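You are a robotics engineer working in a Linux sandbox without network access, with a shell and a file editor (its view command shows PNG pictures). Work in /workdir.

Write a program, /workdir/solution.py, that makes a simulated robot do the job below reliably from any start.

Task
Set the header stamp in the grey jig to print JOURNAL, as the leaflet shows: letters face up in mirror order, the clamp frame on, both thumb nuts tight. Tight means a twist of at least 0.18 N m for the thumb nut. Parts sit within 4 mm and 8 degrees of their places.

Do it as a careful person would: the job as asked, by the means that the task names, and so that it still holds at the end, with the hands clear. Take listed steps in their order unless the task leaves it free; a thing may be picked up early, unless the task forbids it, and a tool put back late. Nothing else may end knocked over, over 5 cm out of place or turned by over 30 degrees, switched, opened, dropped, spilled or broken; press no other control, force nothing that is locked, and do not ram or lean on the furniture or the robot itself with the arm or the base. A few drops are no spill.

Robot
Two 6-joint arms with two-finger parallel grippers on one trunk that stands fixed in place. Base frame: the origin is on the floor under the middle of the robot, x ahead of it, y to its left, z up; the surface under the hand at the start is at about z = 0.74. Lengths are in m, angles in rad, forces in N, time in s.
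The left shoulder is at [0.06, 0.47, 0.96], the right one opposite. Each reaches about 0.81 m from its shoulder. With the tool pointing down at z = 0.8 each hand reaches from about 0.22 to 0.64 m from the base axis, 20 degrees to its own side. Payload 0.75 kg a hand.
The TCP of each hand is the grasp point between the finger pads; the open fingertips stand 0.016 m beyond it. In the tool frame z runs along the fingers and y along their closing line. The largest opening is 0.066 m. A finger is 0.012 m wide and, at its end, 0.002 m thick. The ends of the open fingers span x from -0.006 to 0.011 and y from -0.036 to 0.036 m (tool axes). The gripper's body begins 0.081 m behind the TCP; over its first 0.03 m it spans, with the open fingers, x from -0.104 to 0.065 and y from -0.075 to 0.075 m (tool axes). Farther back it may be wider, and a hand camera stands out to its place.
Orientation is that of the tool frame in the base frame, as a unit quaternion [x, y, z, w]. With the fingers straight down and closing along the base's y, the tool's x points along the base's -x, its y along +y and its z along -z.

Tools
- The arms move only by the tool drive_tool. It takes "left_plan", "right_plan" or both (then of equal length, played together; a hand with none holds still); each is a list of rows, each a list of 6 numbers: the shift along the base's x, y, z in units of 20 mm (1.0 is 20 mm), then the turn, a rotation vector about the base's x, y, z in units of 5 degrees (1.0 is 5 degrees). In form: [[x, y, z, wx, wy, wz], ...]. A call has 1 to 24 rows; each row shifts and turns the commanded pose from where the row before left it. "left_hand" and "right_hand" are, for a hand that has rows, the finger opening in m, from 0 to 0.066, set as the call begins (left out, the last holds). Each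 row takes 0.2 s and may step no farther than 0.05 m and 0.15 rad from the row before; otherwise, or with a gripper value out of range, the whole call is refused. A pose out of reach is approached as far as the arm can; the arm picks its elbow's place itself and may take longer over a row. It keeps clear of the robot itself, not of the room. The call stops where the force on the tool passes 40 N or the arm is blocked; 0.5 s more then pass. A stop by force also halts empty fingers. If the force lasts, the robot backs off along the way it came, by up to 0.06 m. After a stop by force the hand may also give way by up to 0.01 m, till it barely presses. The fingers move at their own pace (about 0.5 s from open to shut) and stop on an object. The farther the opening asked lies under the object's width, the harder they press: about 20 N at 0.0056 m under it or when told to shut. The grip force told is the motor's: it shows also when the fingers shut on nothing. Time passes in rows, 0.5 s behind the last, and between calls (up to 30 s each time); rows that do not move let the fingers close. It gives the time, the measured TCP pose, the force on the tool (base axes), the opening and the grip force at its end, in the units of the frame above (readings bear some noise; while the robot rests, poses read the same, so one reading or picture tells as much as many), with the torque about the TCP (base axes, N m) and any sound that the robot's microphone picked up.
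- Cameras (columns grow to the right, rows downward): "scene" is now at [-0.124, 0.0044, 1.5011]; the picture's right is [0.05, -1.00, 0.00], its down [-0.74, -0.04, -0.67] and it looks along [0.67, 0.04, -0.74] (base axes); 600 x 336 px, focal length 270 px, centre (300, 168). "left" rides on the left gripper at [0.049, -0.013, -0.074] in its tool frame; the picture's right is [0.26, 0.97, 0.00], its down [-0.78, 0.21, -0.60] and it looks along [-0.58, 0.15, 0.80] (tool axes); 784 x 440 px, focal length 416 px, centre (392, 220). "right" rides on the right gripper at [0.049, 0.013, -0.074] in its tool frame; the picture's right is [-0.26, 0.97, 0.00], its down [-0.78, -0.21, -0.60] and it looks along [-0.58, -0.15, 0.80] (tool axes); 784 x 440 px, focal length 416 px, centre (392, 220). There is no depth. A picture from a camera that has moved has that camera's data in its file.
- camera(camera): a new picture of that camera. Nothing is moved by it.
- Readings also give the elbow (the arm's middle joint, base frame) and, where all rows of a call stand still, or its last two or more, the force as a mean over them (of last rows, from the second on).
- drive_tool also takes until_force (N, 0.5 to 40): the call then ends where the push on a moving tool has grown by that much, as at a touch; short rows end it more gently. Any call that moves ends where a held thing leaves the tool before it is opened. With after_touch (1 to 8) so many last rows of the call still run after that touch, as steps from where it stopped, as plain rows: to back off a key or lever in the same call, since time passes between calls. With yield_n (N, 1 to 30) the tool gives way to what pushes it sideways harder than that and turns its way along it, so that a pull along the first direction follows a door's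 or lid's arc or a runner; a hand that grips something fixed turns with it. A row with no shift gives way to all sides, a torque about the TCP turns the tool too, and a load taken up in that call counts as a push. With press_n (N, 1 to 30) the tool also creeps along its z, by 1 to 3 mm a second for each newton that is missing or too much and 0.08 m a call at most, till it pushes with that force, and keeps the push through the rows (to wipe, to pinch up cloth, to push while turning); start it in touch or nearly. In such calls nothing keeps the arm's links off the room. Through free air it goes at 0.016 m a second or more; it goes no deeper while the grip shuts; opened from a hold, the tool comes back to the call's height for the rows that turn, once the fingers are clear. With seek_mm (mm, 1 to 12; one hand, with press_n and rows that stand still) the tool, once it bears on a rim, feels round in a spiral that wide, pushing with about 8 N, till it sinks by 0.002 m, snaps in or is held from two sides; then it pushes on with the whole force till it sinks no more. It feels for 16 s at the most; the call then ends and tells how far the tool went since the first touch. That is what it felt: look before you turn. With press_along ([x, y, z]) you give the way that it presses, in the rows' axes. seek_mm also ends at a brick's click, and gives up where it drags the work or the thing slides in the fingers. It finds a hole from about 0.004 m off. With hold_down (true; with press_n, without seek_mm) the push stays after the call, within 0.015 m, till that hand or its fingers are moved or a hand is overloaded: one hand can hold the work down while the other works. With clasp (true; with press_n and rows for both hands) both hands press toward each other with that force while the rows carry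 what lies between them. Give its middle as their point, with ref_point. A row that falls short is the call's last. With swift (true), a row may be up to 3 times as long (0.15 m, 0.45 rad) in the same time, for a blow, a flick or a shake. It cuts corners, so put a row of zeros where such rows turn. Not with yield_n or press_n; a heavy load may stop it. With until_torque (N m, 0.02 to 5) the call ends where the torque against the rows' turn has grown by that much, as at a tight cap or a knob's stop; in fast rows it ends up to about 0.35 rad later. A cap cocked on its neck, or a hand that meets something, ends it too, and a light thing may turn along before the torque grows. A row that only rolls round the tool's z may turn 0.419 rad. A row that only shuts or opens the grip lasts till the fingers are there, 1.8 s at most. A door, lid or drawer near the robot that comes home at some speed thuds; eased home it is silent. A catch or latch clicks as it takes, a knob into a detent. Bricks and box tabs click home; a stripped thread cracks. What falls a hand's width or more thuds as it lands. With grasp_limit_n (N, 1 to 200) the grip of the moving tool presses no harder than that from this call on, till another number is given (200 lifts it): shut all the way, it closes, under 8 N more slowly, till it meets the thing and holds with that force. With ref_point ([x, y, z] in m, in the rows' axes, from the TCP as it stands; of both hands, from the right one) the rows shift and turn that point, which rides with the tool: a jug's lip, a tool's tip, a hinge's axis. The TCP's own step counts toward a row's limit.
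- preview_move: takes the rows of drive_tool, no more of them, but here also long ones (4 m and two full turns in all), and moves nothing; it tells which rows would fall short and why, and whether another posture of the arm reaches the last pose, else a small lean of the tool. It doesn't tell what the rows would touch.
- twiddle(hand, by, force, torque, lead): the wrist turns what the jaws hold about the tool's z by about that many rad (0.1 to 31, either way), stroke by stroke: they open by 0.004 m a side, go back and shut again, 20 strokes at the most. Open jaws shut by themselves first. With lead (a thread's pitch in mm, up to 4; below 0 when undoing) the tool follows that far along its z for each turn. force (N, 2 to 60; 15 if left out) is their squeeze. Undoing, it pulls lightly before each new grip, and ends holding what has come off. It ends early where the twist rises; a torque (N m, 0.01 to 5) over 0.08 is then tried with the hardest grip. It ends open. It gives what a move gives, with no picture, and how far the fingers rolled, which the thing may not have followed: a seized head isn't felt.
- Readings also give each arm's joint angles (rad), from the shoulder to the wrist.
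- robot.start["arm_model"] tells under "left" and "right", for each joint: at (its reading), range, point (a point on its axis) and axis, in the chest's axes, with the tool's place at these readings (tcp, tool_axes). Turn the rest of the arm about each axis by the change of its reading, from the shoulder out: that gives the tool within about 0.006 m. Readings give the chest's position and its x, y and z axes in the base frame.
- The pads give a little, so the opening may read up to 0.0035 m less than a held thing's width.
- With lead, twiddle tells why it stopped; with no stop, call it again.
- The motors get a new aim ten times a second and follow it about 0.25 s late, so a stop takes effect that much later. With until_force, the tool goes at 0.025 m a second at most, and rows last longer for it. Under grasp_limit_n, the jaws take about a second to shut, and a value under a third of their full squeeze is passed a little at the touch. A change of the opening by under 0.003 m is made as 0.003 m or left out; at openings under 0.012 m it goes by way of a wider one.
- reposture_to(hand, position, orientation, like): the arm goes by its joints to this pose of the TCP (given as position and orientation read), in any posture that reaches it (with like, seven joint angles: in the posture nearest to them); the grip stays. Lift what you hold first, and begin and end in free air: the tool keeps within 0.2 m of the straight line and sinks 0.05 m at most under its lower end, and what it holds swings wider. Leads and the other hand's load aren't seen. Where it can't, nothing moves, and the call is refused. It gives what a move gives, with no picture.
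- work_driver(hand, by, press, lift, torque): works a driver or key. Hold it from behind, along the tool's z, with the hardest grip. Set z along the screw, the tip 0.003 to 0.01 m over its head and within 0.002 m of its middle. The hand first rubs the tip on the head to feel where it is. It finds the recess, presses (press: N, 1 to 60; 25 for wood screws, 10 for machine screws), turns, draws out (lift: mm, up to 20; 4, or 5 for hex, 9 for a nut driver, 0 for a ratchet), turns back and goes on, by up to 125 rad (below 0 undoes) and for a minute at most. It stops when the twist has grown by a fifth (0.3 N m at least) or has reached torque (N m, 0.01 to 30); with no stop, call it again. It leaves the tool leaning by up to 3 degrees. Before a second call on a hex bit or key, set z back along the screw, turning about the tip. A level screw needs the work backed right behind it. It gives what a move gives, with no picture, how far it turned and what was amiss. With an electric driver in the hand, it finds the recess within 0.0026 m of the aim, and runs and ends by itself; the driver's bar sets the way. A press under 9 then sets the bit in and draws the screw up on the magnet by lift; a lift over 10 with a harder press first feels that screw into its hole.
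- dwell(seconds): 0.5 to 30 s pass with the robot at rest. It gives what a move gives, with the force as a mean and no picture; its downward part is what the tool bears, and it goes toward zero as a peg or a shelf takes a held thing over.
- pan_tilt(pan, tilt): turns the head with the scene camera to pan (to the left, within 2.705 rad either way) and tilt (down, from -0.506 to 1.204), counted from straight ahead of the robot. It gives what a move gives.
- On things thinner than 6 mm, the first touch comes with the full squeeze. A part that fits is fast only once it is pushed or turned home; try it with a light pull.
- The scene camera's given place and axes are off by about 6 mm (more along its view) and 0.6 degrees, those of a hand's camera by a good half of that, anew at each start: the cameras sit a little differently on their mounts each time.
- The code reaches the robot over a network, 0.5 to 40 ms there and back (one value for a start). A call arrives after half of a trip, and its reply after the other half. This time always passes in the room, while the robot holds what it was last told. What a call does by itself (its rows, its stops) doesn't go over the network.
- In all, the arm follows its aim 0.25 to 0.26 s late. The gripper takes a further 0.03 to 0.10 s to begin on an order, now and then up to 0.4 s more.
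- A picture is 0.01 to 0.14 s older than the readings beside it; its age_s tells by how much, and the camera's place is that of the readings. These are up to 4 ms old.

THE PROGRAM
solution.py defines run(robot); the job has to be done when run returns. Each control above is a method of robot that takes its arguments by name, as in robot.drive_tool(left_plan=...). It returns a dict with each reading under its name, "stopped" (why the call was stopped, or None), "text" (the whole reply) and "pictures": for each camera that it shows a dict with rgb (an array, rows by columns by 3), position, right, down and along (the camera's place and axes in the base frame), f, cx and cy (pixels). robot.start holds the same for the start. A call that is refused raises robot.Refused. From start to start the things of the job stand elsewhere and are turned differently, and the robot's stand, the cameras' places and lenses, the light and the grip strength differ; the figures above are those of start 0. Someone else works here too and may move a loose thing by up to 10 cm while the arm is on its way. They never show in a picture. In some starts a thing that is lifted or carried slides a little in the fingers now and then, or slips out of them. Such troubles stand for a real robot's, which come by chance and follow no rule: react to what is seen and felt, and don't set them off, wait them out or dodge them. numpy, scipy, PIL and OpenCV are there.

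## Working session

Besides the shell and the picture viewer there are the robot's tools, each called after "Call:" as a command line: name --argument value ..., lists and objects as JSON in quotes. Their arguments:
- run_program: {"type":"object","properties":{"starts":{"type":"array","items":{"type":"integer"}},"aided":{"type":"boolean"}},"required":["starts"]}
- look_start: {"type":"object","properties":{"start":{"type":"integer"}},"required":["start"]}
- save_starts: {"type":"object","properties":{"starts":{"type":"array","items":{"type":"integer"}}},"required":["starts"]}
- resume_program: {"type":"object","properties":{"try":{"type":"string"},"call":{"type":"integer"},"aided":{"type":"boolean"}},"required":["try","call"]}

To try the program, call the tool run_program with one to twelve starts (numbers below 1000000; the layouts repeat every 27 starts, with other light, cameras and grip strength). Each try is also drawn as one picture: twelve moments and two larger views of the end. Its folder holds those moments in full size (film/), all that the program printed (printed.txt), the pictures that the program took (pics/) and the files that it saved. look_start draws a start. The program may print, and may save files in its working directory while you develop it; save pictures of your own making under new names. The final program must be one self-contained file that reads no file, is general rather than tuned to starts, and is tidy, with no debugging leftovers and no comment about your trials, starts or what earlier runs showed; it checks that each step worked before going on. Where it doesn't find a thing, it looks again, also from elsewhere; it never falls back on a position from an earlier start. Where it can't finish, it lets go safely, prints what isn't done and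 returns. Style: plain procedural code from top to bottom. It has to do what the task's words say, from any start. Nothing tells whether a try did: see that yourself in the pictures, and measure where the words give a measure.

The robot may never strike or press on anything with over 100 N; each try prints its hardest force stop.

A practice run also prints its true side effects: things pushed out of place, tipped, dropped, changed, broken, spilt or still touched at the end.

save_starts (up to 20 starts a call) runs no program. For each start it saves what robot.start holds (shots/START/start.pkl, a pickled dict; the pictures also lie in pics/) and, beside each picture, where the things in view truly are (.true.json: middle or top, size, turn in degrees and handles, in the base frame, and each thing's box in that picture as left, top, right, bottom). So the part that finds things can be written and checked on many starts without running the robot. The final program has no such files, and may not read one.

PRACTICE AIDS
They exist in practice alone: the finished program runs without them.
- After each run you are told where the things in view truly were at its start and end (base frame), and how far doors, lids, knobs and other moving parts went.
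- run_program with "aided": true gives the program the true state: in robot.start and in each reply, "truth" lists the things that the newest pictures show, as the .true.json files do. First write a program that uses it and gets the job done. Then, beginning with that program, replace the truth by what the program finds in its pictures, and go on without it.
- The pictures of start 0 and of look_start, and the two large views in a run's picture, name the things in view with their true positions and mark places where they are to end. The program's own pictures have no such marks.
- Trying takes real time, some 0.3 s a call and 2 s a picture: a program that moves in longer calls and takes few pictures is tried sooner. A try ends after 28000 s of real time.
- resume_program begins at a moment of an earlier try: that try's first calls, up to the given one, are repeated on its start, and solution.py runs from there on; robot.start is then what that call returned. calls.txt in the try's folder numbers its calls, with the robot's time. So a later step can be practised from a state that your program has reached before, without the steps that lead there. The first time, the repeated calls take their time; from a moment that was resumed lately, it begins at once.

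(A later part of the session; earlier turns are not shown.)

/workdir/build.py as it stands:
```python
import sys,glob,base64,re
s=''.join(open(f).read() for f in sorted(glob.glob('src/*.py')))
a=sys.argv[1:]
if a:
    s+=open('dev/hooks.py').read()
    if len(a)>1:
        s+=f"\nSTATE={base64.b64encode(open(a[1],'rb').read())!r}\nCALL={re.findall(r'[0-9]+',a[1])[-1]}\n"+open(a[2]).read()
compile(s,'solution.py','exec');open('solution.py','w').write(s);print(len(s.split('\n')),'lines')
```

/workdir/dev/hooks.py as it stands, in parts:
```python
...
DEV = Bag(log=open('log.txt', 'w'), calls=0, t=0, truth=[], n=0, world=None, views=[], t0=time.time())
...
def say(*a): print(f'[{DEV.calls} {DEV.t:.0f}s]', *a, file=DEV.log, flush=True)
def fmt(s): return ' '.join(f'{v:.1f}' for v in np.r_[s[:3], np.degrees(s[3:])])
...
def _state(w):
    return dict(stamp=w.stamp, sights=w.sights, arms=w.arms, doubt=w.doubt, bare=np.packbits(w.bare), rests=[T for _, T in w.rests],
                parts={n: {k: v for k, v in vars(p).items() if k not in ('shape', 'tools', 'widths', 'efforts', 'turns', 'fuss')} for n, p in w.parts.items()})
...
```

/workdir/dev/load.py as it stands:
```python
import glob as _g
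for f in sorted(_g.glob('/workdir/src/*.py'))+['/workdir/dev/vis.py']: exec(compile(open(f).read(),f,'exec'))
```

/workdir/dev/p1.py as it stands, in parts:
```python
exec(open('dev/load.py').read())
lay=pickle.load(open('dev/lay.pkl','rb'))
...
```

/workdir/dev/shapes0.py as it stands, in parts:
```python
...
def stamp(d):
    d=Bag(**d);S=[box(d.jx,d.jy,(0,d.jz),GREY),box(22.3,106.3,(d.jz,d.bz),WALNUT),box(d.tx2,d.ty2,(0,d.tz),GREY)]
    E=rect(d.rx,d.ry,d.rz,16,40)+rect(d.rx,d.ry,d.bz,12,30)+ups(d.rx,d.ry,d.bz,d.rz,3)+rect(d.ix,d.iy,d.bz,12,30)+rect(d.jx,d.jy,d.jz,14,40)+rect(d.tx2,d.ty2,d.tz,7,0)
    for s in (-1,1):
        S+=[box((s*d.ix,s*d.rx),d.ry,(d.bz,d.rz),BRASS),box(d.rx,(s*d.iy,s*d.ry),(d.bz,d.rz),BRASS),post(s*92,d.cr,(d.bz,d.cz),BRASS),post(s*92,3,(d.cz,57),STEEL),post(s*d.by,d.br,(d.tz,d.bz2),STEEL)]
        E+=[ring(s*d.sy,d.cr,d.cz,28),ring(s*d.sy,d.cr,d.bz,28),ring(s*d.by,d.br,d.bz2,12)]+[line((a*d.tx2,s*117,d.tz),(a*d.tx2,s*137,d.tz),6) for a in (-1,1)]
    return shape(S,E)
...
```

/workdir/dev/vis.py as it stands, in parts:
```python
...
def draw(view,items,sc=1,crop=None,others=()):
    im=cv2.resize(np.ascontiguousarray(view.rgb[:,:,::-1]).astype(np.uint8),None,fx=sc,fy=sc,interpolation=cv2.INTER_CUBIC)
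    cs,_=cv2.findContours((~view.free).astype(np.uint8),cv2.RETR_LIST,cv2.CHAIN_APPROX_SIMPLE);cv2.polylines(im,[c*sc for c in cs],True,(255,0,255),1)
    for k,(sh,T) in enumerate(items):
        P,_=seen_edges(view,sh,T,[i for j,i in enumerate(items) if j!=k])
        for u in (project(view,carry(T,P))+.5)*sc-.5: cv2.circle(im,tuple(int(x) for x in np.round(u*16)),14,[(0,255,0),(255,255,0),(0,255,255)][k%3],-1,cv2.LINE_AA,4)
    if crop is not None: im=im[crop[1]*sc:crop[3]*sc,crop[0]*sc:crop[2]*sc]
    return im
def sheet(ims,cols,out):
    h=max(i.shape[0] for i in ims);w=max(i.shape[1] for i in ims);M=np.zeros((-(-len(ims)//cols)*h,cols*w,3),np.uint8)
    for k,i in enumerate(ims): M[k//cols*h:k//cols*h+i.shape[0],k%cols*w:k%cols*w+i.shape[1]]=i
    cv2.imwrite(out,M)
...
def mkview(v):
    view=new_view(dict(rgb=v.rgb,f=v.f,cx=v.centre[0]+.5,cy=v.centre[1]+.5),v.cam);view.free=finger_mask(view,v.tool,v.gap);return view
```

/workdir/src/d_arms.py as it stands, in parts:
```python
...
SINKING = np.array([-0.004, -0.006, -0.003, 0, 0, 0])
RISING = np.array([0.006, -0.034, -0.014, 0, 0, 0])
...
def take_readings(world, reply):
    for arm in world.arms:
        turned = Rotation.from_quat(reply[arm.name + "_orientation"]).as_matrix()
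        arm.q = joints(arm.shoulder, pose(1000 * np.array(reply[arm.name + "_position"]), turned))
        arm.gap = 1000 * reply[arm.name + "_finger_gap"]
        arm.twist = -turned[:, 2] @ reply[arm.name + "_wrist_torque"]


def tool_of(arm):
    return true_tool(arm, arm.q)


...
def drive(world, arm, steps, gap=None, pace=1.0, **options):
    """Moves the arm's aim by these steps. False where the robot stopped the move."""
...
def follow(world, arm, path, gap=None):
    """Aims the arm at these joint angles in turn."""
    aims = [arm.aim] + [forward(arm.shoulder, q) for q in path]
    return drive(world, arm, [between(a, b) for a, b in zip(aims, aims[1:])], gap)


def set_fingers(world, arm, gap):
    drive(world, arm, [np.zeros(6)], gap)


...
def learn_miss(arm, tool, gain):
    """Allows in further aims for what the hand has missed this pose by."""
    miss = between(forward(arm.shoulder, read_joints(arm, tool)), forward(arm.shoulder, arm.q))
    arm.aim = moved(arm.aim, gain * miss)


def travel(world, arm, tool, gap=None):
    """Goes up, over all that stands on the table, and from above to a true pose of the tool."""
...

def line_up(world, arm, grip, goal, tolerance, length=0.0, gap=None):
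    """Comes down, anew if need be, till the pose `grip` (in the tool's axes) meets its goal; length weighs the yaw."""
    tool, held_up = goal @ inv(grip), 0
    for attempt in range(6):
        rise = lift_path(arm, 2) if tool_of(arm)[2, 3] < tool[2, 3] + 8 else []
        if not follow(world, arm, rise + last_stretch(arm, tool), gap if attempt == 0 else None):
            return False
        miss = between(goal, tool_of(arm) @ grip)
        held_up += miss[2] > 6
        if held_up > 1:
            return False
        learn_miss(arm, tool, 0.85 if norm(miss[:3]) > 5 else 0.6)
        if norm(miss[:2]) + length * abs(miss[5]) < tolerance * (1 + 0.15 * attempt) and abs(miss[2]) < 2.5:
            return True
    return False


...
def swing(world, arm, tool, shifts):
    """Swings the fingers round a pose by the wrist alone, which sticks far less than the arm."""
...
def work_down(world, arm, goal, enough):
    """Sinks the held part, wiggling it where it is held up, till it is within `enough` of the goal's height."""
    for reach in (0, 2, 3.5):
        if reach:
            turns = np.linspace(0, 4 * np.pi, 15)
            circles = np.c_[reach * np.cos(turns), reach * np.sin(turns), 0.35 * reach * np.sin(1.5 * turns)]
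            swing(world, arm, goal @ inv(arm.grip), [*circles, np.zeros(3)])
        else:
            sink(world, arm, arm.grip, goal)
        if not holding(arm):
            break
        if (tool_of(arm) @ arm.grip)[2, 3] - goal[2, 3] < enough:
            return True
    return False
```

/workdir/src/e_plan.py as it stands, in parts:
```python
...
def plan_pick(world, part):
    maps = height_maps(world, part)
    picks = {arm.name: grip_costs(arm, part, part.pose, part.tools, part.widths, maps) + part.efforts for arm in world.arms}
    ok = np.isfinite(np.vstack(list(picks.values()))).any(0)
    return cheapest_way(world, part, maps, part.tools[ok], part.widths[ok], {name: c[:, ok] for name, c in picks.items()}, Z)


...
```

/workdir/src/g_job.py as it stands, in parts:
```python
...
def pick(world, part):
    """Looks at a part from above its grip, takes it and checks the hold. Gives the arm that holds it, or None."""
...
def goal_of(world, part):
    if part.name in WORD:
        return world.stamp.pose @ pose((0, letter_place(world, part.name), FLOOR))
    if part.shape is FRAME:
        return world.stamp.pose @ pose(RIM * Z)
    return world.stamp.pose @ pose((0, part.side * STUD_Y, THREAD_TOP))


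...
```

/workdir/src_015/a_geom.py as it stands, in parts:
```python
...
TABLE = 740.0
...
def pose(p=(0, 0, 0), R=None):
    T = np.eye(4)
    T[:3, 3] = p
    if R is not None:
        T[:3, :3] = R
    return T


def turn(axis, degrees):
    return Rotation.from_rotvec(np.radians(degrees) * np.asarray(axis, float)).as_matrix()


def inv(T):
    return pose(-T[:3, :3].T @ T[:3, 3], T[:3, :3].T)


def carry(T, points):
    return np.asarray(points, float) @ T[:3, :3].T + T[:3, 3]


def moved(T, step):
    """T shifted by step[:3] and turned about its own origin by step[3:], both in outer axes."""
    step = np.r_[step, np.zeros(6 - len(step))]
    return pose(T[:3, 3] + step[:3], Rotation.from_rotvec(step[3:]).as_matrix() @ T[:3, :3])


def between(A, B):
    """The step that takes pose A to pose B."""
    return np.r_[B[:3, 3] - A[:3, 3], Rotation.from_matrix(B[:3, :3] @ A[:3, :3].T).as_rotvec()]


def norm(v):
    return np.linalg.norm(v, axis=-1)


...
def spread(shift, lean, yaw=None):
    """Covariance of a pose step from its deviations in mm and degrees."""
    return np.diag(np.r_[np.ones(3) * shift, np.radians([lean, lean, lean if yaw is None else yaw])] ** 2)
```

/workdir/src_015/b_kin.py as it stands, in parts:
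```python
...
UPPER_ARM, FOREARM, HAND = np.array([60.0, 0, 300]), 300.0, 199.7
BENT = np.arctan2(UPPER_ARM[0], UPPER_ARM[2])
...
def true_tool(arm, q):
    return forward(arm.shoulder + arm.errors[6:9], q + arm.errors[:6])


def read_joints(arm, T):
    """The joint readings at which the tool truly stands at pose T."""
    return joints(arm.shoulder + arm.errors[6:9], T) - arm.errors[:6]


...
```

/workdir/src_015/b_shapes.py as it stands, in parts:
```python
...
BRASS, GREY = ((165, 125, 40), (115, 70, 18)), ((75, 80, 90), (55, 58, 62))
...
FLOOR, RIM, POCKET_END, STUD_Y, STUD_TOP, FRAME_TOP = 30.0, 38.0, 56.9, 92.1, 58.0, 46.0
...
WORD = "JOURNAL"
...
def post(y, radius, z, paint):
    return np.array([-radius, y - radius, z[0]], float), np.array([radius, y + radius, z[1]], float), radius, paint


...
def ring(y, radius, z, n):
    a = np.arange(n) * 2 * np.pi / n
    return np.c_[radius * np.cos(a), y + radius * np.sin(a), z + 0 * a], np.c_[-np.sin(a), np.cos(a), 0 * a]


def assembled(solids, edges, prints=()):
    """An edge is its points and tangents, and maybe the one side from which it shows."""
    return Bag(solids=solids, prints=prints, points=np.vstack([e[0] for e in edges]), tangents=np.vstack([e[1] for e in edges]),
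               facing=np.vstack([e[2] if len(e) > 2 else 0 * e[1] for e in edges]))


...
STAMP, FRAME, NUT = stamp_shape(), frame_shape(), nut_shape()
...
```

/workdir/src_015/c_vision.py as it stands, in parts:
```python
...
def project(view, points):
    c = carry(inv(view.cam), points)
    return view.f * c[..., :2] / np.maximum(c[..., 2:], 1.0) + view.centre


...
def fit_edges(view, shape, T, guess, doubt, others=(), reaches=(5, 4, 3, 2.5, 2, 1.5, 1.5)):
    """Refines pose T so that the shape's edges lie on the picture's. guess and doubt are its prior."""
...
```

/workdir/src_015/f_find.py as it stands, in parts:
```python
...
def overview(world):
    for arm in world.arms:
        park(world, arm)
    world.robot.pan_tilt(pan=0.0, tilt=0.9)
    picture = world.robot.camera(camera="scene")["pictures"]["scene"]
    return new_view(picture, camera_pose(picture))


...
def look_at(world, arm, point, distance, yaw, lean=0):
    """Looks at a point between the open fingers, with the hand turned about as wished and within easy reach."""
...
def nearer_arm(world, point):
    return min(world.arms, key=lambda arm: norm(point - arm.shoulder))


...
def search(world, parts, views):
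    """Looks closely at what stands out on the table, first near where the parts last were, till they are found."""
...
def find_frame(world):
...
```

```bash
cd /workdir && cat > dev/x3.py <<'E'

def drop(w, name, where, R=np.eye(3), moving=None, test=False):
    p = w.parts[name]; arm = None
    for _ in range(3):
        if p.pose is None: find_frame(w) if p.shape is FRAME else search(w, [p], 6)
        if p.pose is None: return
        p.goal = w.stamp.pose @ pose((0, 0, FLOOR + 10)) if name in WORD and not test else goal_of(w, p)
        start = p.pose
        arm = pick(w, p)
        if arm: break
    if not arm: return
    if test:
        for _ in range(2):
            travel(w, arm, moved(p.goal, 55 * Z) @ inv(arm.grip))
            line_up(w, arm, arm.grip, p.goal @ pose((0, 3, 37)), 1.0); line_up(w, arm, arm.grip, p.goal @ pose((0, 3, 11)), 0.6)
    T = pose(where(start), R @ start[:3, :3]) if not test else p.goal @ pose((6, 8, 30))
    travel(w, arm, T @ inv(arm.grip))
    if moving is None: set_fingers(w, arm, 66)
    else: drive(w, arm, [np.r_[moving, 0, 0, 0]], 66)
    arm.load = None; at = T[:3, 3] * [1, 1, 0] + TABLE * Z
    kind = 'letter block' if name in WORD else 'clamp frame' if name == 'frame' else 'thumb nut'
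    for n, yaw in enumerate((20, 100, -60)):
        look_at(w, nearer_arm(w, at), at, (270, 220, 180)[n], yaw, 10)
        L = [t for t in DEV.truth if t['name'] == kind and not any(q.pose is not None and norm(np.array(t['centre'][:2]) * 1000 - q.pose[:2, 3]) < 14 for q in w.parts.values())
             and not any(norm(np.array(t['centre']) * 1000 - c) < 8 for c in DEV.fallen)]
        say('DROPPED', name, T[:3, 3], L)
        if L: at = np.array(L[0]['centre']) * 1000
    DEV.fallen.append(at)
def experiment(w):
    take_readings(w, w.robot.start); DEV.fallen = []
    drop(w, 'R', None, test=True)
    drop(w, 'N', lambda T: T[:3, 3] + [0, 0, 60], turn(X, 30), (0, -30, 10))
    drop(w, 'A', lambda T: np.array([350, 60, 800]), turn(Y, 35), (60, 0, 10))
    drop(w, 'L', lambda T: carry(w.stamp.pose, (-10, 40, 75)), np.eye(3), (0, -40, 5))
    drop(w, 'first nut', lambda T: np.array([400, 120, 810]), turn(Y, -25), (0, -100, 5))
    drop(w, 'second nut', lambda T: carry(w.stamp.pose, (-5, -85, 75)))
    pickle.dump(_state(w), open('state_end.pkl', 'wb'))
    overview(w)
E
python3 build.py dev runs/015_start9/state_124.pkl dev/x3.py
```

```text
1511 lines
```

Call:
resume_program --try "015_start9" --call 124 --aided true

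```text
start 9: the program ran to its end; ended at 464 s after 107 calls; force stops 0; side effects: none; picture: runs/016_start9/film.png
truly, at the start (base frame, m): letter block middle [0.493, 0.182, 0.76], turned -80.0 degrees; letter block middle [0.466, -0.248, 0.76], turned -87.0 degrees; letter block middle [0.532, -0.244, 0.76], turned -87.0 degrees; letter block middle [0.469, -0.298, 0.76], turned -87.0 degrees; letter block middle [0.558, 0.194, 0.76], turned -80.0 degrees; letter block middle [0.484, 0.231, 0.76], turned -80.0 degrees; letter block middle [0.549, 0.243, 0.76], turned -80.0 degrees; clamp frame middle [0.61, -0.023, 0.758], turned -83.0 degrees; thumb nut middle [0.647, 0.208, 0.746], turned -46.0 degrees; thumb nut middle [0.697, -0.153, 0.746], turned -58.0 degrees; teal type tray middle [0.521, 0.212, 0.745], turned -80.0 degrees; header stamp block middle [0.515, -0.03, 0.772], turned -90.0 degrees; blue type tray middle [0.501, -0.271, 0.745], turned -87.0 degrees
truly, at the end (base frame, m): letter block middle [0.515, -0.059, 0.786], turned -92.0 degrees; letter block middle [0.515, -0.041, 0.786], turned -92.0 degrees; letter block middle [0.382, -0.024, 0.752], turned -90.0 degrees; letter block middle [0.562, 0.174, 0.757], turned -80.0 degrees; letter block middle [0.326, 0.089, 0.752], turned -150.0 degrees; letter block middle [0.514, 0.035, 0.785], turned -38.0 degrees; clamp frame middle [0.61, -0.023, 0.758], turned -83.0 degrees; thumb nut middle [0.451, 0.124, 0.746], turned -120.0 degrees; fountain pen cap middle [0.478, -0.52, 0.777], turned -90.0 degrees; fountain pen cap middle [0.478, -0.565, 0.777], turned -90.0 degrees; nib section middle [0.535, -0.52, 0.784], turned 90.0 degrees; blue type tray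 middle [0.501, -0.271, 0.745], turned -87.0 degrees; nib section middle [0.535, -0.565, 0.784], turned 90.0 degrees; nib holder middle [0.505, -0.565, 0.767], turned -90.0 degrees; teal type tray middle [0.522, 0.214, 0.745], turned -81.0 degrees
```

```bash
cd /workdir; grep -v '  stamp \|fingers' runs/016_start9/log.txt | cut -c1-260 | grep -v travel | head -120
```

```text
[124 0s]  plan R right cost 5.0 final True w 20.0 tool in part [ 0.   1.2 35.6] z [-0.    0.26 -0.97] x [-0.   1.   0.3] to 507.3 -33.4 770.0 0.0 0.0 -0.0
[126 251s]   refind R True score 0.75 alike 0.85 n 128 moved -0.1 0.6 0.7 -0.0 0.4 0.9 | truth-est [8.3 2.1 0.1] yaw -0.3 tilt 0
[127 253s]       miss 0.1 -0.3 1.2 0.3 -0.1 -0.0 elbow 1.60
[127 253s]    line_up True 0.2 -0.1 1.2 0.3 -0.1 -0.0 z 7.4
[128 254s]    sink 0.5 -0.3 0.2 0.2 -0.0 -0.4 in stamp -46.0 -267.9 3.6 0.2 0.2 2.9
[131 260s]       miss -0.9 0.4 1.4 -0.3 -0.1 0.0 elbow 0.31
[131 260s]    line_up True -0.8 0.2 1.4 -0.3 -0.1 0.0 z 67.0
[132 262s]       miss -0.9 -0.2 -3.2 -0.1 0.0 -0.1 elbow 0.38
[133 264s]       miss -1.2 0.0 -1.0 -0.1 -0.2 0.3 elbow 0.39
[134 266s]       miss -0.4 0.9 -0.6 -0.3 0.3 -0.1 elbow 0.34
[135 267s]       miss -0.4 0.7 -1.1 0.0 0.1 -0.2 elbow 0.36
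[135 267s]    line_up True -0.5 0.7 -1.1 0.0 0.1 -0.2 z 41.0
[137 271s]       miss -1.3 0.2 1.5 -0.0 0.2 0.1 elbow 0.31
[138 273s]       miss -0.3 0.6 3.9 0.2 -0.3 -0.2 elbow 0.33
[139 275s]       miss 1.4 0.8 2.3 0.2 -0.3 -0.1 elbow 0.31
[140 276s]       miss -2.4 -1.5 -7.2 -0.4 0.4 0.1 elbow 0.34
[141 278s]       miss 0.7 1.0 0.7 -0.0 0.2 0.1 elbow 0.27
[141 278s]    line_up True 0.6 1.0 0.7 -0.0 0.2 0.1 z 67.0
[142 280s]       miss -0.3 -2.0 -9.7 -0.3 0.4 -0.2 elbow 0.38
[143 282s]       miss 1.0 2.5 9.1 0.3 -0.7 0.0 elbow 0.35
[144 283s]       miss -0.6 -1.4 -0.8 0.2 0.3 0.1 elbow 0.39
[145 285s]    line_up False 1.7 2.3 7.1 0.5 -0.4 0.2 z 41.0
[147 288s]    ! drive_tool None heard: thud
[149 293s] DROPPED R [513.34 -25.36 800.  ] [{'name': 'letter block', 'centre': [0.382, -0.024, 0.752], 'size': [0.016, 0.028, 0.033], 'yaw': -90.0, 'tilt': 100, 'foot_top_z': [0.736, 0.769]}]
[151 297s] DROPPED R [513.34 -25.36 800.  ] [{'name': 'letter block', 'centre': [0.382, -0.024, 0.752], 'size': [0.016, 0.028, 0.033], 'yaw': -90.0, 'tilt': 100, 'foot_top_z': [0.736, 0.769]}]
[154 304s] DROPPED R [513.34 -25.36 800.  ] [{'name': 'letter block', 'centre': [0.382, -0.024, 0.752], 'size': [0.016, 0.028, 0.033], 'yaw': -90.0, 'tilt': 100, 'foot_top_z': [0.736, 0.769]}]
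[154 304s]  plan N left cost 8.9 final True w 20.0 tool in part [ 0.   5.5 34.5] z [-0.   -0.5  -0.87] x [-0.  -0.9  0.5] to 507.5 -32.5 780.0 0.0 0.0 -0.0
[157 314s]   refind N True score 0.89 alike 0.86 n 152 moved -0.3 0.3 1.4 -0.0 -0.3 -0.7 | truth-est [ 7.1  3.2 -0.7] yaw -0.1 tilt 0
[158 316s]       miss 1.5 0.1 2.2 0.0 -0.3 0.0 elbow 1.19
[159 318s]       miss 0.3 0.6 0.5 -0.0 -0.0 -0.0 elbow 1.19
[159 318s]    line_up True 0.3 0.6 0.5 -0.0 -0.0 -0.0 z 8.2
[160 319s]    sink -0.3 0.1 -0.1 0.1 -0.1 0.0 in stamp 43.1 223.5 4.1 0.0 -0.4 10.1
[165 329s] DROPPED N [551.26 190.5  802.77] [{'name': 'letter block', 'centre': [0.562, 0.172, 0.757], 'size': [0.017, 0.028, 0.033], 'yaw': -78.0, 'tilt': 73, 'foot_top_z': [0.744, 0.77]}]
[167 333s] DROPPED N [551.26 190.5  802.77] [{'name': 'letter block', 'centre': [0.562, 0.172, 0.757], 'size': [0.017, 0.028, 0.033], 'yaw': -78.0, 'tilt': 73, 'foot_top_z': [0.744, 0.77]}]
[170 340s] DROPPED N [551.26 190.5  802.77] [{'name': 'letter block', 'centre': [0.562, 0.172, 0.757], 'size': [0.017, 0.028, 0.033], 'yaw': -78.0, 'tilt': 73, 'foot_top_z': [0.744, 0.77]}]
[170 340s]  plan A left cost 8.6 final True w 20.0 tool in part [ 0.   7.5 34.5] z [-0.   -0.5  -0.87] x [-0.  -0.9  0.5] to 507.9 -32.8 780.0 0.0 0.0 -0.1
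[172 344s]   refind A True score 0.90 alike 0.89 n 136 moved 0.8 -0.3 0.4 0.1 -0.3 -0.2 | truth-est [ 6.5  3.  -0.1] yaw 0.0 tilt 0
[173 346s]       miss 0.2 -0.3 -1.3 0.1 -0.1 0.2 elbow 1.62
[173 346s]    line_up True 0.3 -0.2 -1.4 0.1 -0.1 0.2 z 7.6
[174 346s]    sink -0.6 0.6 0.2 0.1 0.1 0.3 in stamp -31.2 261.3 3.8 0.1 -0.4 10.4
[179 358s] DROPPED A [350.  60. 800.] [{'name': 'letter block', 'centre': [0.326, 0.089, 0.752], 'size': [0.018, 0.028, 0.033], 'yaw': -150.0, 'tilt': 100, 'foot_top_z': [0.736, 0.769]}]
[181 362s] DROPPED A [350.  60. 800.] [{'name': 'letter block', 'centre': [0.326, 0.089, 0.752], 'size': [0.018, 0.028, 0.033], 'yaw': -150.0, 'tilt': 100, 'foot_top_z': [0.736, 0.769]}]
[184 369s] DROPPED A [350.  60. 800.] [{'name': 'letter block', 'centre': [0.326, 0.089, 0.752], 'size': [0.018, 0.028, 0.033], 'yaw': -150.0, 'tilt': 100, 'foot_top_z': [0.736, 0.769]}]
[184 369s]  plan L left cost 8.5 final True w 20.0 tool in part [ 0.   7.5 34.5] z [-0.   -0.5  -0.87] x [-0.  -0.9  0.5] to 507.2 -32.5 780.0 0.0 0.0 0.0
[186 373s]   refind L True score 0.89 alike 0.86 n 123 moved -0.4 0.5 0.4 0.1 -0.1 0.3 | truth-est [ 7.4  2.6 -0.7] yaw -0.4 tilt 0
[187 375s]       miss -0.1 -0.3 0.7 0.0 -0.0 0.2 elbow 1.34
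[187 375s]    line_up True -0.0 -0.3 0.7 0.0 -0.0 0.2 z 8.2
[188 376s]    sink -2.2 -1.3 -1.1 -0.2 0.1 -0.4 in stamp 32.4 271.6 3.1 -0.2 -0.1 10.0
[193 387s] DROPPED L [497.21   7.45 815.  ] [{'name': 'letter block', 'centre': [0.514, 0.035, 0.785], 'size': [0.014, 0.028, 0.033], 'yaw': -3.0, 'tilt': 90, 'foot_top_z': [0.778, 0.792]}]
[195 391s] DROPPED L [497.21   7.45 815.  ] [{'name': 'letter block', 'centre': [0.514, 0.035, 0.785], 'size': [0.014, 0.028, 0.033], 'yaw': -3.0, 'tilt': 90, 'foot_top_z': [0.778, 0.792]}]
[198 398s] DROPPED L [497.21   7.45 815.  ] [{'name': 'letter block', 'centre': [0.514, 0.035, 0.785], 'size': [0.014, 0.028, 0.033], 'yaw': -3.0, 'tilt': 90, 'foot_top_z': [0.778, 0.792]}]
[198 398s]  plan first nut left cost 7.9 final False w 25.5 tool in part [-3.2  1.2 20.3] z [ 0.29 -0.11 -0.95] x [-0.9  0.3 -0.3] to 365.0 -5.0 740.0 0.0 0.0 0.0
[200 403s]   refind first nut True score 0.83 alike 0.83 n 140 moved 0.0 0.6 0.5 0.0 -0.0 0.0 | truth-est [ 7.1  2.7 -1.1] yaw 44.0 tilt 0
[201 405s]       miss 0.1 -0.8 -0.3 -0.1 -0.1 -0.1 elbow 0.68
[201 405s]    line_up True 0.1 -0.8 -0.3 -0.1 -0.1 -0.1 z 4.6
[202 406s]    sink -0.6 -0.6 -0.0 -0.1 -0.1 -0.2 in stamp 132.1 237.5 0.6 -0.1 -0.1 -0.2
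[207 415s] DROPPED first nut [400. 120. 810.] [{'name': 'thumb nut', 'centre': [0.451, 0.124, 0.746], 'size': [0.026, 0.026, 0.013], 'yaw': -120.0, 'tilt': 180, 'foot_top_z': [0.74, 0.753]}]
[209 419s] DROPPED first nut [400. 120. 810.] [{'name': 'thumb nut', 'centre': [0.451, 0.124, 0.746], 'size': [0.026, 0.026, 0.013], 'yaw': -120.0, 'tilt': 180, 'foot_top_z': [0.74, 0.753]}]
[212 426s] DROPPED first nut [400. 120. 810.] [{'name': 'thumb nut', 'centre': [0.451, 0.124, 0.746], 'size': [0.026, 0.026, 0.013], 'yaw': -120.0, 'tilt': 180, 'foot_top_z': [0.74, 0.753]}]
[212 426s]  plan second nut right cost 9.9 final True w 25.5 tool in part [-5.2 -4.4 19.5] z [ 0.47  0.4  -0.79] x [-0.6 -0.5 -0.6] to 507.4 59.4 792.0 0.0 0.0 40.0
[215 435s]   refind second nut True score 0.78 alike 0.80 n 141 moved 0.3 0.1 -0.3 -0.0 0.1 -0.0 | truth-est [ 9.7  3.  -0.4] yaw 32.0 tilt 0
[216 436s]       miss 1.8 1.4 2.7 -0.0 -0.6 -0.1 elbow 0.60
[217 438s]       miss 0.4 -0.7 -0.8 -0.0 -0.2 -0.0 elbow 0.61
[217 438s]    line_up True 0.5 -0.7 -0.8 -0.0 -0.2 -0.0 z 3.9
[218 439s]    sink 0.4 -0.9 0.3 0.1 -0.3 -0.1 in stamp 180.3 -124.1 0.2 0.1 -0.4 -0.1
[223 447s] DROPPED second nut [ 502.39 -117.74  815.  ] [{'name': 'thumb nut', 'centre': [0.503, -0.102, 0.781], 'size': [0.026, 0.026, 0.013], 'yaw': 83.0, 'tilt': 157, 'foot_top_z': [0.769, 0.792]}]
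[225 451s] DROPPED second nut [ 502.39 -117.74  815.  ] [{'name': 'thumb nut', 'centre': [0.503, -0.102, 0.781], 'size': [0.026, 0.026, 0.013], 'yaw': 83.0, 'tilt': 157, 'foot_top_z': [0.769, 0.792]}]
[228 459s] DROPPED second nut [ 502.39 -117.74  815.  ] [{'name': 'thumb nut', 'centre': [0.503, -0.102, 0.781], 'size': [0.026, 0.026, 0.013], 'yaw': 83.0, 'tilt': 157, 'foot_top_z': [0.769, 0.792]}]
[231 464s] END real 555s cpu 19s
```

```bash
cd /workdir && cat > dev/x4.py <<'E'

def stretch(arm, tool, kind):
    wrist = carry(tool, -HAND * Z)
    lifted = read_joints(arm, tool) - [0, 11 / norm(wrist - arm.shoulder), 0.01, 0, 0, 0]
    rise = carry(true_tool(arm, lifted), -HAND * Z) - wrist
    H = RISING * [1, 0.5, 1, 0, 0, 0]
    leads = dict(A=((1, RISING), (0.8, H), (0.5, SINKING), (0.2, SINKING), (0, SINKING)),
                 B=((1, RISING), (1, RISING), (1, RISING), (0.8, H), (0.5, SINKING), (0.2, SINKING), (0, SINKING)),
                 C=((1.6, RISING), (1.6, RISING), (1.2, H), (0.8, SINKING), (0.45, SINKING), (0.2, SINKING), (0, SINKING)),
                 D=((1, RISING), (1, RISING), (1, RISING), (1, RISING), (1, RISING), (1, H), (0.8, SINKING), (0.6, SINKING), (0.4, SINKING), (0.2, SINKING), (0, SINKING)))[kind]
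    return [read_joints(arm, moved(tool, share * rise)) + lead for share, lead in leads]
def experiment(w):
    take_readings(w, w.robot.start); arm = w.arms[1]; p = w.parts['R']; p.goal = goal_of(w, p); plan = plan_pick(w, p)
    tool = p.goal @ pose((0, 3, 14)) @ inv(plan.grip)
    def go(T, kind, tag):
        follow(w, arm, stretch(arm, T, kind)); say(kind, tag, fmt(between(T, tool_of(arm))), 'dq', np.round((arm.q - read_joints(arm, T)) * 1000), f'elbow {arm.q[2] - BENT:.2f}', 'joints', DEV.last['right_joint angles'])
    travel(w, arm, tool)
    for _ in range(3): go(tool, 'D', 'learn'); learn_miss(arm, tool, 0.9)
    for kind in 'ABCD':
        for _ in range(2):
            go(moved(tool, 26 * Z), kind, 'up  '); go(tool, kind, 'down'); go(tool, kind, 'same')
    say('single steps')
    q = read_joints(arm, tool)
    for d in (0, -10, -20, -30, -40, -50, -60, -50, -40, -30, -20, -10, 0):
        follow(w, arm, [q + SINKING + [0, d / 1000, 0, 0, 0, 0]]); say(d, np.round((arm.q - q) * 1000))
    for d in (0, -10, -20, -30, -40, -30, -20, -10, 0):
        follow(w, arm, [q + SINKING + [0, 0, d / 1000, 0, 0, 0]]); say(d, np.round((arm.q - q) * 1000))
E
python3 build.py dev runs/015_start9/state_124.pkl dev/x4.py
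```

```text
1500 lines
```

Call:
resume_program --try "015_start9" --call 124 --aided true

```text
start 9: the program ran to its end; ended at 327 s after 50 calls; force stops 0; side effects: none; picture: runs/017_start9/film.png
truly, at the start (base frame, m): letter block middle [0.493, 0.182, 0.76], turned -80.0 degrees; letter block middle [0.466, -0.248, 0.76], turned -87.0 degrees; letter block middle [0.532, -0.244, 0.76], turned -87.0 degrees; letter block middle [0.469, -0.298, 0.76], turned -87.0 degrees; letter block middle [0.558, 0.194, 0.76], turned -80.0 degrees; letter block middle [0.484, 0.231, 0.76], turned -80.0 degrees; letter block middle [0.549, 0.243, 0.76], turned -80.0 degrees; clamp frame middle [0.61, -0.023, 0.758], turned -83.0 degrees; thumb nut middle [0.647, 0.208, 0.746], turned -46.0 degrees; thumb nut middle [0.697, -0.153, 0.746], turned -58.0 degrees; teal type tray middle [0.521, 0.212, 0.745], turned -80.0 degrees; header stamp block middle [0.515, -0.03, 0.772], turned -90.0 degrees; blue type tray middle [0.501, -0.271, 0.745], turned -87.0 degrees
truly, at the end (base frame, m): letter block middle [0.515, -0.081, 0.786], turned -90.0 degrees; letter block middle [0.514, -0.066, 0.786], turned -90.0 degrees; letter block middle [0.514, -0.048, 0.786], turned -90.0 degrees; letter block middle [0.469, -0.298, 0.76], turned -87.0 degrees; letter block middle [0.558, 0.194, 0.76], turned -80.0 degrees; letter block middle [0.484, 0.231, 0.76], turned -80.0 degrees; letter block middle [0.549, 0.243, 0.76], turned -80.0 degrees; clamp frame middle [0.61, -0.023, 0.758], turned -83.0 degrees; header stamp block middle [0.515, -0.03, 0.772], turned -90.0 degrees; frame rest middle [0.61, -0.023, 0.747], turned -83.0 degrees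; teal type tray middle [0.521, 0.212, 0.745], turned -80.0 degrees; blue type tray middle [0.501, -0.271, 0.745], turned -87.0 degrees; header stamp leaflet middle [0.858, -0.012, 0.873], turned -91.0 degrees
```

```bash
cd /workdir; cut -c1-200 runs/017_start9/log.txt
```

```text
[124 0s]  plan R right cost 5.0 final True w 20.0 tool in part [ 0.   1.2 35.6] z [-0.    0.26 -0.97] x [-0.   1.   0.3] to 507.3 -33.4 770.0 0.0 0.0 -0.0
[125 250s]     travel right True [507. -29. 820.] miss 0.0 0.7 9.8 0.5 -0.6 -0.1 gap 65.9
[126 253s] D learn 1.3 -0.2 2.5 -0.1 -0.1 -0.2 dq [ -0.   4. -16.  -5.  11.   7.] elbow 0.34 joints [0.71, 1.115, 0.0, 0.529, 0.222, 1.283, 2.197]
[127 256s] D learn -0.8 -0.3 -1.6 -0.1 0.4 0.3 dq [-1.  7. -8.  4.  8. -6.] elbow 0.35 joints [0.71, 1.115, 0.0, 0.543, 0.23, 1.278, 2.187]
[128 259s] D learn 1.2 0.1 2.0 0.2 -0.2 0.2 dq [-2.  0. -7.  1.  3. -5.] elbow 0.35 joints [0.71, 1.112, 0.0, 0.539, 0.227, 1.274, 2.187]
[129 260s] A up   -1.1 -0.3 -7.1 -0.3 0.2 -0.1 dq [  1.   3.  18.  -1. -15.  -0.] elbow 0.31 joints [0.712, 1.098, 0.0, 0.508, 0.222, 1.326, 2.206]
[130 262s] A down -1.2 0.4 -0.2 0.0 0.2 -0.3 dq [ 1. -3.  7.  2. -3.  5.] elbow 0.36 joints [0.714, 1.108, 0.0, 0.553, 0.225, 1.269, 2.197]
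[131 264s] A same -0.2 1.0 0.7 0.1 -0.2 -0.3 dq [ 2. -5.  8. -2. -9.  6.] elbow 0.36 joints [0.714, 1.105, 0.0, 0.559, 0.223, 1.258, 2.197]
[132 266s] A up   -1.8 0.5 -1.7 0.0 -0.0 -0.2 dq [  3. -13.  31.  -0. -19.   2.] elbow 0.33 joints [0.714, 1.086, 0.0, 0.518, 0.222, 1.323, 2.208]
[133 267s] A down -1.2 -0.2 -1.5 -0.2 0.1 -0.2 dq [ 2. -3.  9. -3. -4.  5.] elbow 0.36 joints [0.714, 1.11, 0.0, 0.553, 0.223, 1.269, 2.197]
[134 269s] A same 1.1 1.7 2.7 0.4 -0.2 -0.4 dq [ 0.  0. -8.  3. -1.  7.] elbow 0.35 joints [0.712, 1.11, 0.0, 0.539, 0.227, 1.269, 2.197]
[135 271s] B up   1.2 0.8 1.6 0.2 -0.2 -0.4 dq [-0.  0. -5. -1. -2.  7.] elbow 0.29 joints [0.712, 1.098, 0.0, 0.48, 0.222, 1.342, 2.213]
[136 273s] B down 1.4 0.4 2.6 0.2 -0.4 -0.3 dq [ 0. -7.  5. -3. -8.  5.] elbow 0.36 joints [0.712, 1.105, 0.0, 0.552, 0.223, 1.264, 2.196]
[137 275s] B same -0.4 -0.3 0.1 -0.1 0.0 -0.2 dq [ 1. -2.  4. -2. -1.  5.] elbow 0.36 joints [0.712, 1.107, 0.0, 0.557, 0.225, 1.267, 2.194]
[138 277s] B up   0.4 0.1 -5.1 -0.3 0.2 -0.3 dq [  0.  17. -18.  -2.   5.   6.] elbow 0.28 joints [0.712, 1.112, 0.0, 0.476, 0.22, 1.346, 2.213]
[139 279s] B down -0.8 -0.1 -4.1 0.0 0.0 -0.3 dq [  1.  -4.  22.   1. -19.   1.] elbow 0.38 joints [0.712, 1.108, 0.0, 0.565, 0.225, 1.255, 2.194]
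[140 281s] B same -0.2 0.3 -0.0 -0.1 0.1 -0.2 dq [ 1.  3. -7. -1.  5.  5.] elbow 0.35 joints [0.712, 1.112, 0.0, 0.545, 0.225, 1.272, 2.196]
[141 283s] C up   0.7 -0.4 -1.1 -0.0 0.2 -0.4 dq [-1.  5. -7.  1.  3.  7.] elbow 0.29 joints [0.71, 1.103, 0.0, 0.48, 0.222, 1.344, 2.213]
[142 285s] C down 0.4 -0.6 -5.7 -0.1 0.1 -0.5 dq [ -0.   5.   8.  -2. -12.   7.] elbow 0.36 joints [0.71, 1.117, 0.0, 0.553, 0.225, 1.26, 2.196]
[143 287s] C same 1.1 0.5 2.9 0.3 -0.2 -0.4 dq [-1. -5.  0.  1. -3.  6.] elbow 0.35 joints [0.71, 1.103, 0.0, 0.553, 0.225, 1.264, 2.197]
[144 289s] C up   0.5 0.6 -2.9 -0.2 0.1 -0.0 dq [  1.  18. -26.  -2.  11.   4.] elbow 0.27 joints [0.712, 1.114, 0.0, 0.466, 0.222, 1.351, 2.21]
[145 291s] C down 0.0 0.9 0.5 0.2 -0.3 -0.3 dq [  2.  -8.  14.  -1. -14.   5.] elbow 0.37 joints [0.712, 1.105, 0.0, 0.56, 0.225, 1.258, 2.196]
[146 293s] C same 1.6 1.5 3.1 0.3 -0.2 -0.3 dq [  0.   7. -23.  -0.   9.   8.] elbow 0.33 joints [0.71, 1.117, 0.0, 0.525, 0.225, 1.279, 2.199]
[147 296s] D up   -0.3 0.9 -2.4 -0.0 0.2 -0.3 dq [ 1.  8. -8.  0.  1.  6.] elbow 0.29 joints [0.714, 1.105, 0.0, 0.478, 0.222, 1.344, 2.213]
[148 299s] D down 0.5 0.1 0.3 -0.1 -0.1 -0.3 dq [ 0.  2. -6. -2.  2.  6.] elbow 0.35 joints [0.712, 1.114, 0.0, 0.541, 0.225, 1.272, 2.197]
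[149 301s] D same 0.3 -1.4 -1.7 -0.1 0.4 -0.4 dq [-2.  4. -3.  1.  5.  5.] elbow 0.35 joints [0.709, 1.112, 0.0, 0.552, 0.227, 1.269, 2.196]
[150 304s] D up   0.5 -0.1 -5.9 -0.3 0.2 -0.3 dq [ -0.  17. -14.  -2.   2.   5.] elbow 0.28 joints [0.71, 1.112, 0.0, 0.478, 0.222, 1.342, 2.211]
[151 307s] D down 0.1 -1.7 -10.6 -0.1 0.6 -0.5 dq [ -3.  13.   9.   5. -14.   2.] elbow 0.36 joints [0.709, 1.124, 0.0, 0.557, 0.23, 1.257, 2.194]
[152 310s] D same 1.1 -0.7 -2.2 -0.1 0.4 -0.4 dq [ -2.  15. -23.   1.  13.   8.] elbow 0.33 joints [0.709, 1.127, 0.0, 0.522, 0.225, 1.285, 2.199]
[152 310s] single steps
[153 311s] 0 [ -2.  18. -29.  -1.  11.   9.]
[154 311s] -10 [ -3.  24. -24.   1.   3.   7.]
[155 312s] -20 [ -2.  20. -18.  -1.   3.   4.]
[156 313s] -30 [ -3.  16. -24.  -0.   5.   7.]
[157 314s] -40 [ -3.   5. -23.   1.   3.   6.]
[158 315s] -50 [ -2.  -8. -14.  -0.   1.   7.]
[159 315s] -60 [ -2.  -9. -22.  -0.   8.   7.]
[160 316s] -50 [ -3. -18. -29.   2.  10.   3.]
[161 317s] -40 [ -2. -19. -13.  -1.   0.   3.]
[162 318s] -30 [ -2. -19. -13.  -1.   1.   3.]
[163 319s] -20 [ -3. -13.  -6.   2.  -5.  -3.]
[164 320s] -10 [ -3.   7. -17.   1.   1.   7.]
[165 320s] 0 [ -2.  14. -22.  -1.   7.  10.]
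[166 321s] 0 [ -2.  14. -22.  -1.   7.  10.]
[167 322s] -10 [ -3.  26. -46.  -3.  13.  10.]
[168 323s] -20 [ -3.  26. -28.  -1.  -5.   8.]
[169 324s] -30 [ -2.  23. -35.  -2.  -7.   8.]
[170 324s] -40 [ -3.  20. -49.   1.  -2.   7.]
[171 325s] -30 [ -3.  27. -41.  -0.  -4.   7.]
[172 326s] -20 [ -3.  21. -34.   1.  -0.   8.]
[173 326s] -10 [ -3.  26. -15.  -0.  -8.   7.]
[174 327s] 0 [ -3.  24. -18.   0.   6.   9.]
[174 327s] END real 52s cpu 2s
```

```bash
cd /workdir && python3 - <<'E'
def sub(f,a,b):
    s=open(f).read();assert s.count(a)==1,(f,a,s.count(a));open(f,'w').write(s.replace(a,b))
sub('src/d_arms.py','''    tool, held_up = goal @ inv(grip), 0
''','''    tool, held_up = goal @ inv(grip), 0
    play = height_play(arm, tool)
''')
sub('src/d_arms.py','miss[2] > 6\n','miss[2] > 6 * play\n')
sub('src/d_arms.py','norm(miss[:3]) > 5 else','norm(miss[:3]) > 5 * play else')
sub('src/d_arms.py','abs(miss[2]) < 2.5:','abs(miss[2]) < 2.5 * play:')
sub('src/d_arms.py','''def line_up(''','''def height_play(arm, tool):
    """How many times more than usual the hand's height scatters, where the arm is nearly stretched."""
    return float(np.clip(0.65 / (read_joints(arm, tool)[2] - BENT), 1, 2))


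def line_up(''')
sub('src/d_arms.py','swing(world, arm, goal @ inv(arm.grip), [*circles','swing(world, arm, moved(goal, -reach * Z) @ inv(arm.grip), [*circles')
E
cat > dev/t1.py <<'E'
exec(open('dev/load.py').read())
V=pickle.load(open('runs/016_start9/views.pkl','rb'))
ims=[]
for v in V:
    for t in v.truth:
        if t['name'] in('letter block','thumb nut') and (t.get('tilt') or 0)>30:
            view=mkview(v);c=np.array(t['centre'])*1000-[7,3,0];u=project(view,c).astype(int)
            if 30<u[0]<750 and 30<u[1]<410 and view.free[u[1],u[0]] and norm(c-view.cam[:3,3])<300:
                p=cv2.copyMakeBorder(v.rgb[:,:,::-1],60,60,60,60,0);im=cv2.resize(p[u[1]:u[1]+120,u[0]:u[0]+120],None,fx=2,fy=2,interpolation=cv2.INTER_CUBIC);cv2.putText(im,str(v.call),(2,12),0,.45,(0,255,255));ims.append(im)
sheet(ims,7,'v/a.png')
E
python3 dev/t1.py
```

```text
(no output)
```

View /workdir/v/a.png

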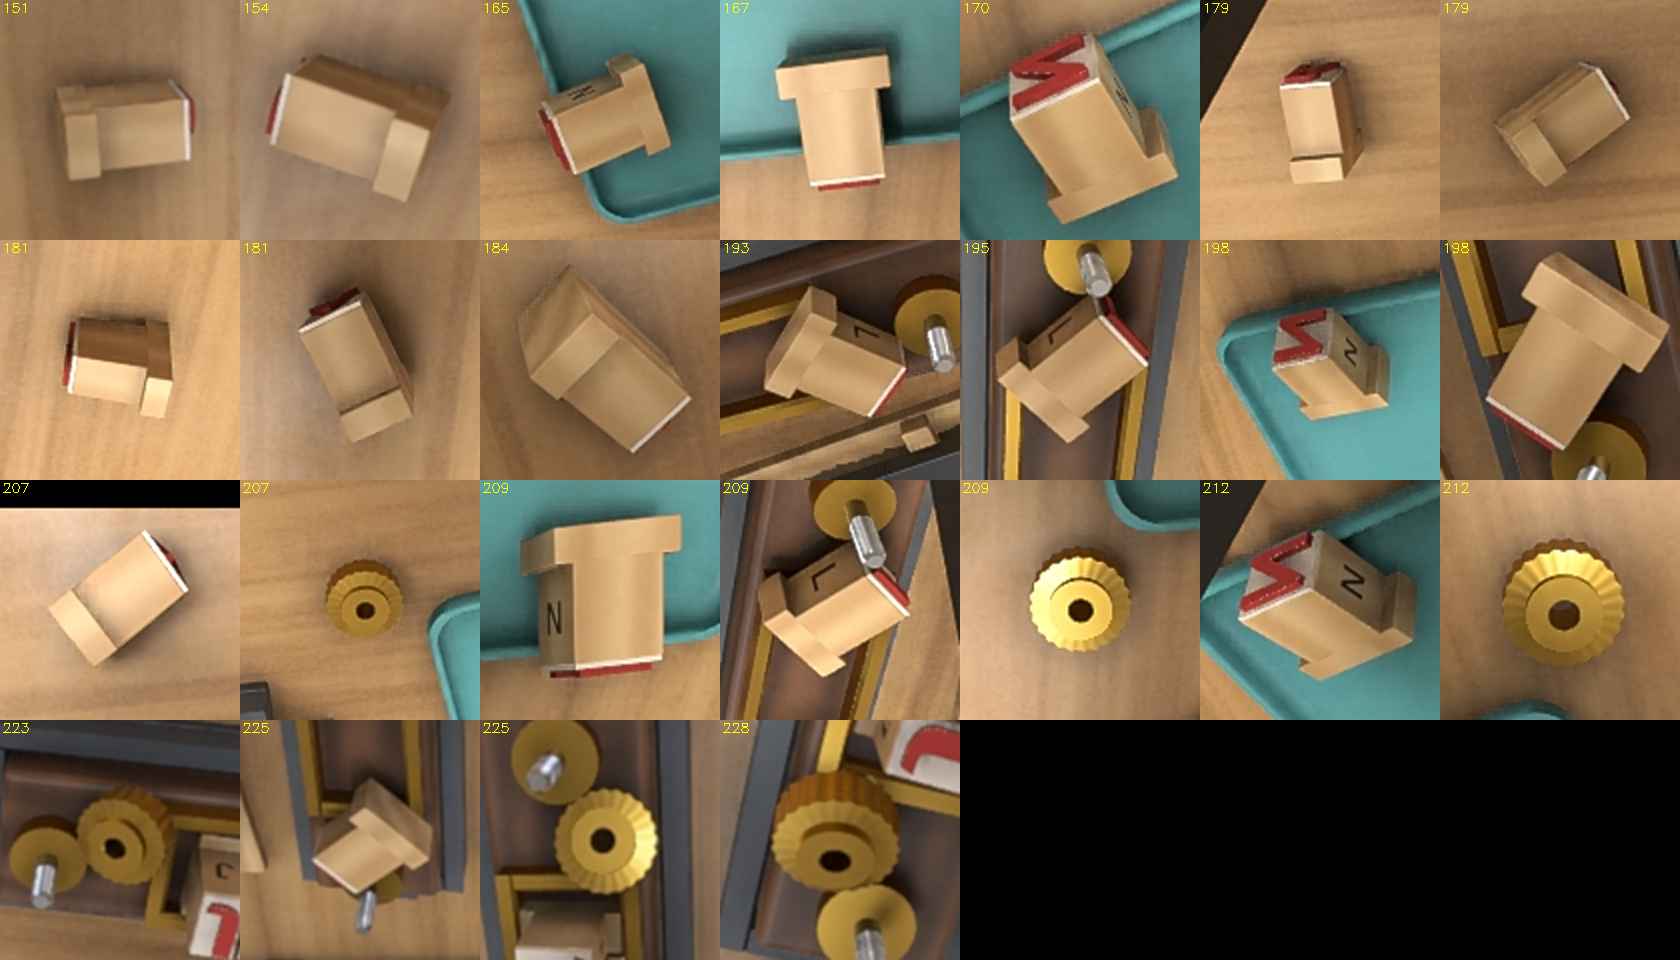

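```bash
cd /workdir && cat > dev/t2.py <<'E'
exec(open('dev/load.py').read())
V={v.call:v for v in pickle.load(open('runs/016_start9/views.pkl','rb'))}
ims=[]
def nut2(hub,hz,rz):
    return assembled([post(0, 12.6, (rz, 13), BRASS), post(0, hub, (0, rz), BRASS)],
                     [ring(0, 12.6, 13, 72), ring(0, 12.6, rz, 48), ring(0, 3.2, 13, 36),ring(0,hub,0,36),ring(0,3.2,0,18)])
for c in (209,212,228,223):
    v=V[c];view=mkview(v)
    t=[t for t in v.truth if t['name']=='thumb nut' and t['tilt']>30];t=min(t,key=lambda t:norm(project(view,np.array(t['centre'])*1000)-view.centre))
    best=[]
    for hub in (6.5,7,7.5):
      for rz in (3.5,4.5,5.5,6.5):
        S=nut2(hub,3,rz);T=pose(np.array(t['centre'])*1000+[-7,-3,6.5],turn(X,180))
        f=max((fit_edges(view,S,moved(T,np.r_[d,0]),T,spread(3,12 if c>220 else .5,1),(),(8,6,5,4,3,2.5,2,1.5,1.5)) for d in [(0,0),(2,0),(-2,0),(0,2),(0,-2)]),key=lambda f:f.score);best.append((round(f.score,2),hub,rz,f.pose))
    best.sort(key=lambda b:-b[0]);print(c,[b[:3] for b in best[:5]],fmt(between(T,best[0][3])))
    u=project(view,best[0][3][:3,3]).astype(int);cr=(u[0]-50,max(0,u[1]-50),u[0]+50,u[1]+50)
    ims+=[draw(view,[],4,cr),draw(view,[(nut2(best[0][1],3,best[0][2]),best[0][3])],4,cr)]
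sheet(ims,4,'v/a.png')
E
python3 dev/t2.py
```

```text
209 [(0.78, 7.5, 4.5), (0.76, 7.5, 3.5), (0.72, 7.5, 5.5), (0.66, 7, 3.5), (0.66, 7, 4.5)] [-0.53  0.83  2.71 -0.06 -0.01  0.  ]
212 [(0.77, 7.5, 4.5), (0.75, 7.5, 3.5), (0.73, 7.5, 5.5), (0.69, 7, 3.5), (0.69, 7, 4.5)] [-0.17  0.02  2.43  0.08  0.    0.  ]
228 [(0.73, 7.5, 3.5), (0.66, 7.5, 4.5), (0.64, 7.5, 5.5), (0.63, 7, 3.5), (0.62, 7.5, 6.5)] [-1.41 -1.5   0.8  20.49  0.43 -0.04]
223 [(0.69, 7.5, 3.5), (0.64, 7.5, 4.5), (0.57, 7.5, 5.5), (0.56, 7, 3.5), (0.53, 7, 4.5)] [-1.23 -1.9  -0.94 19.53 -2.4   0.  ]
```

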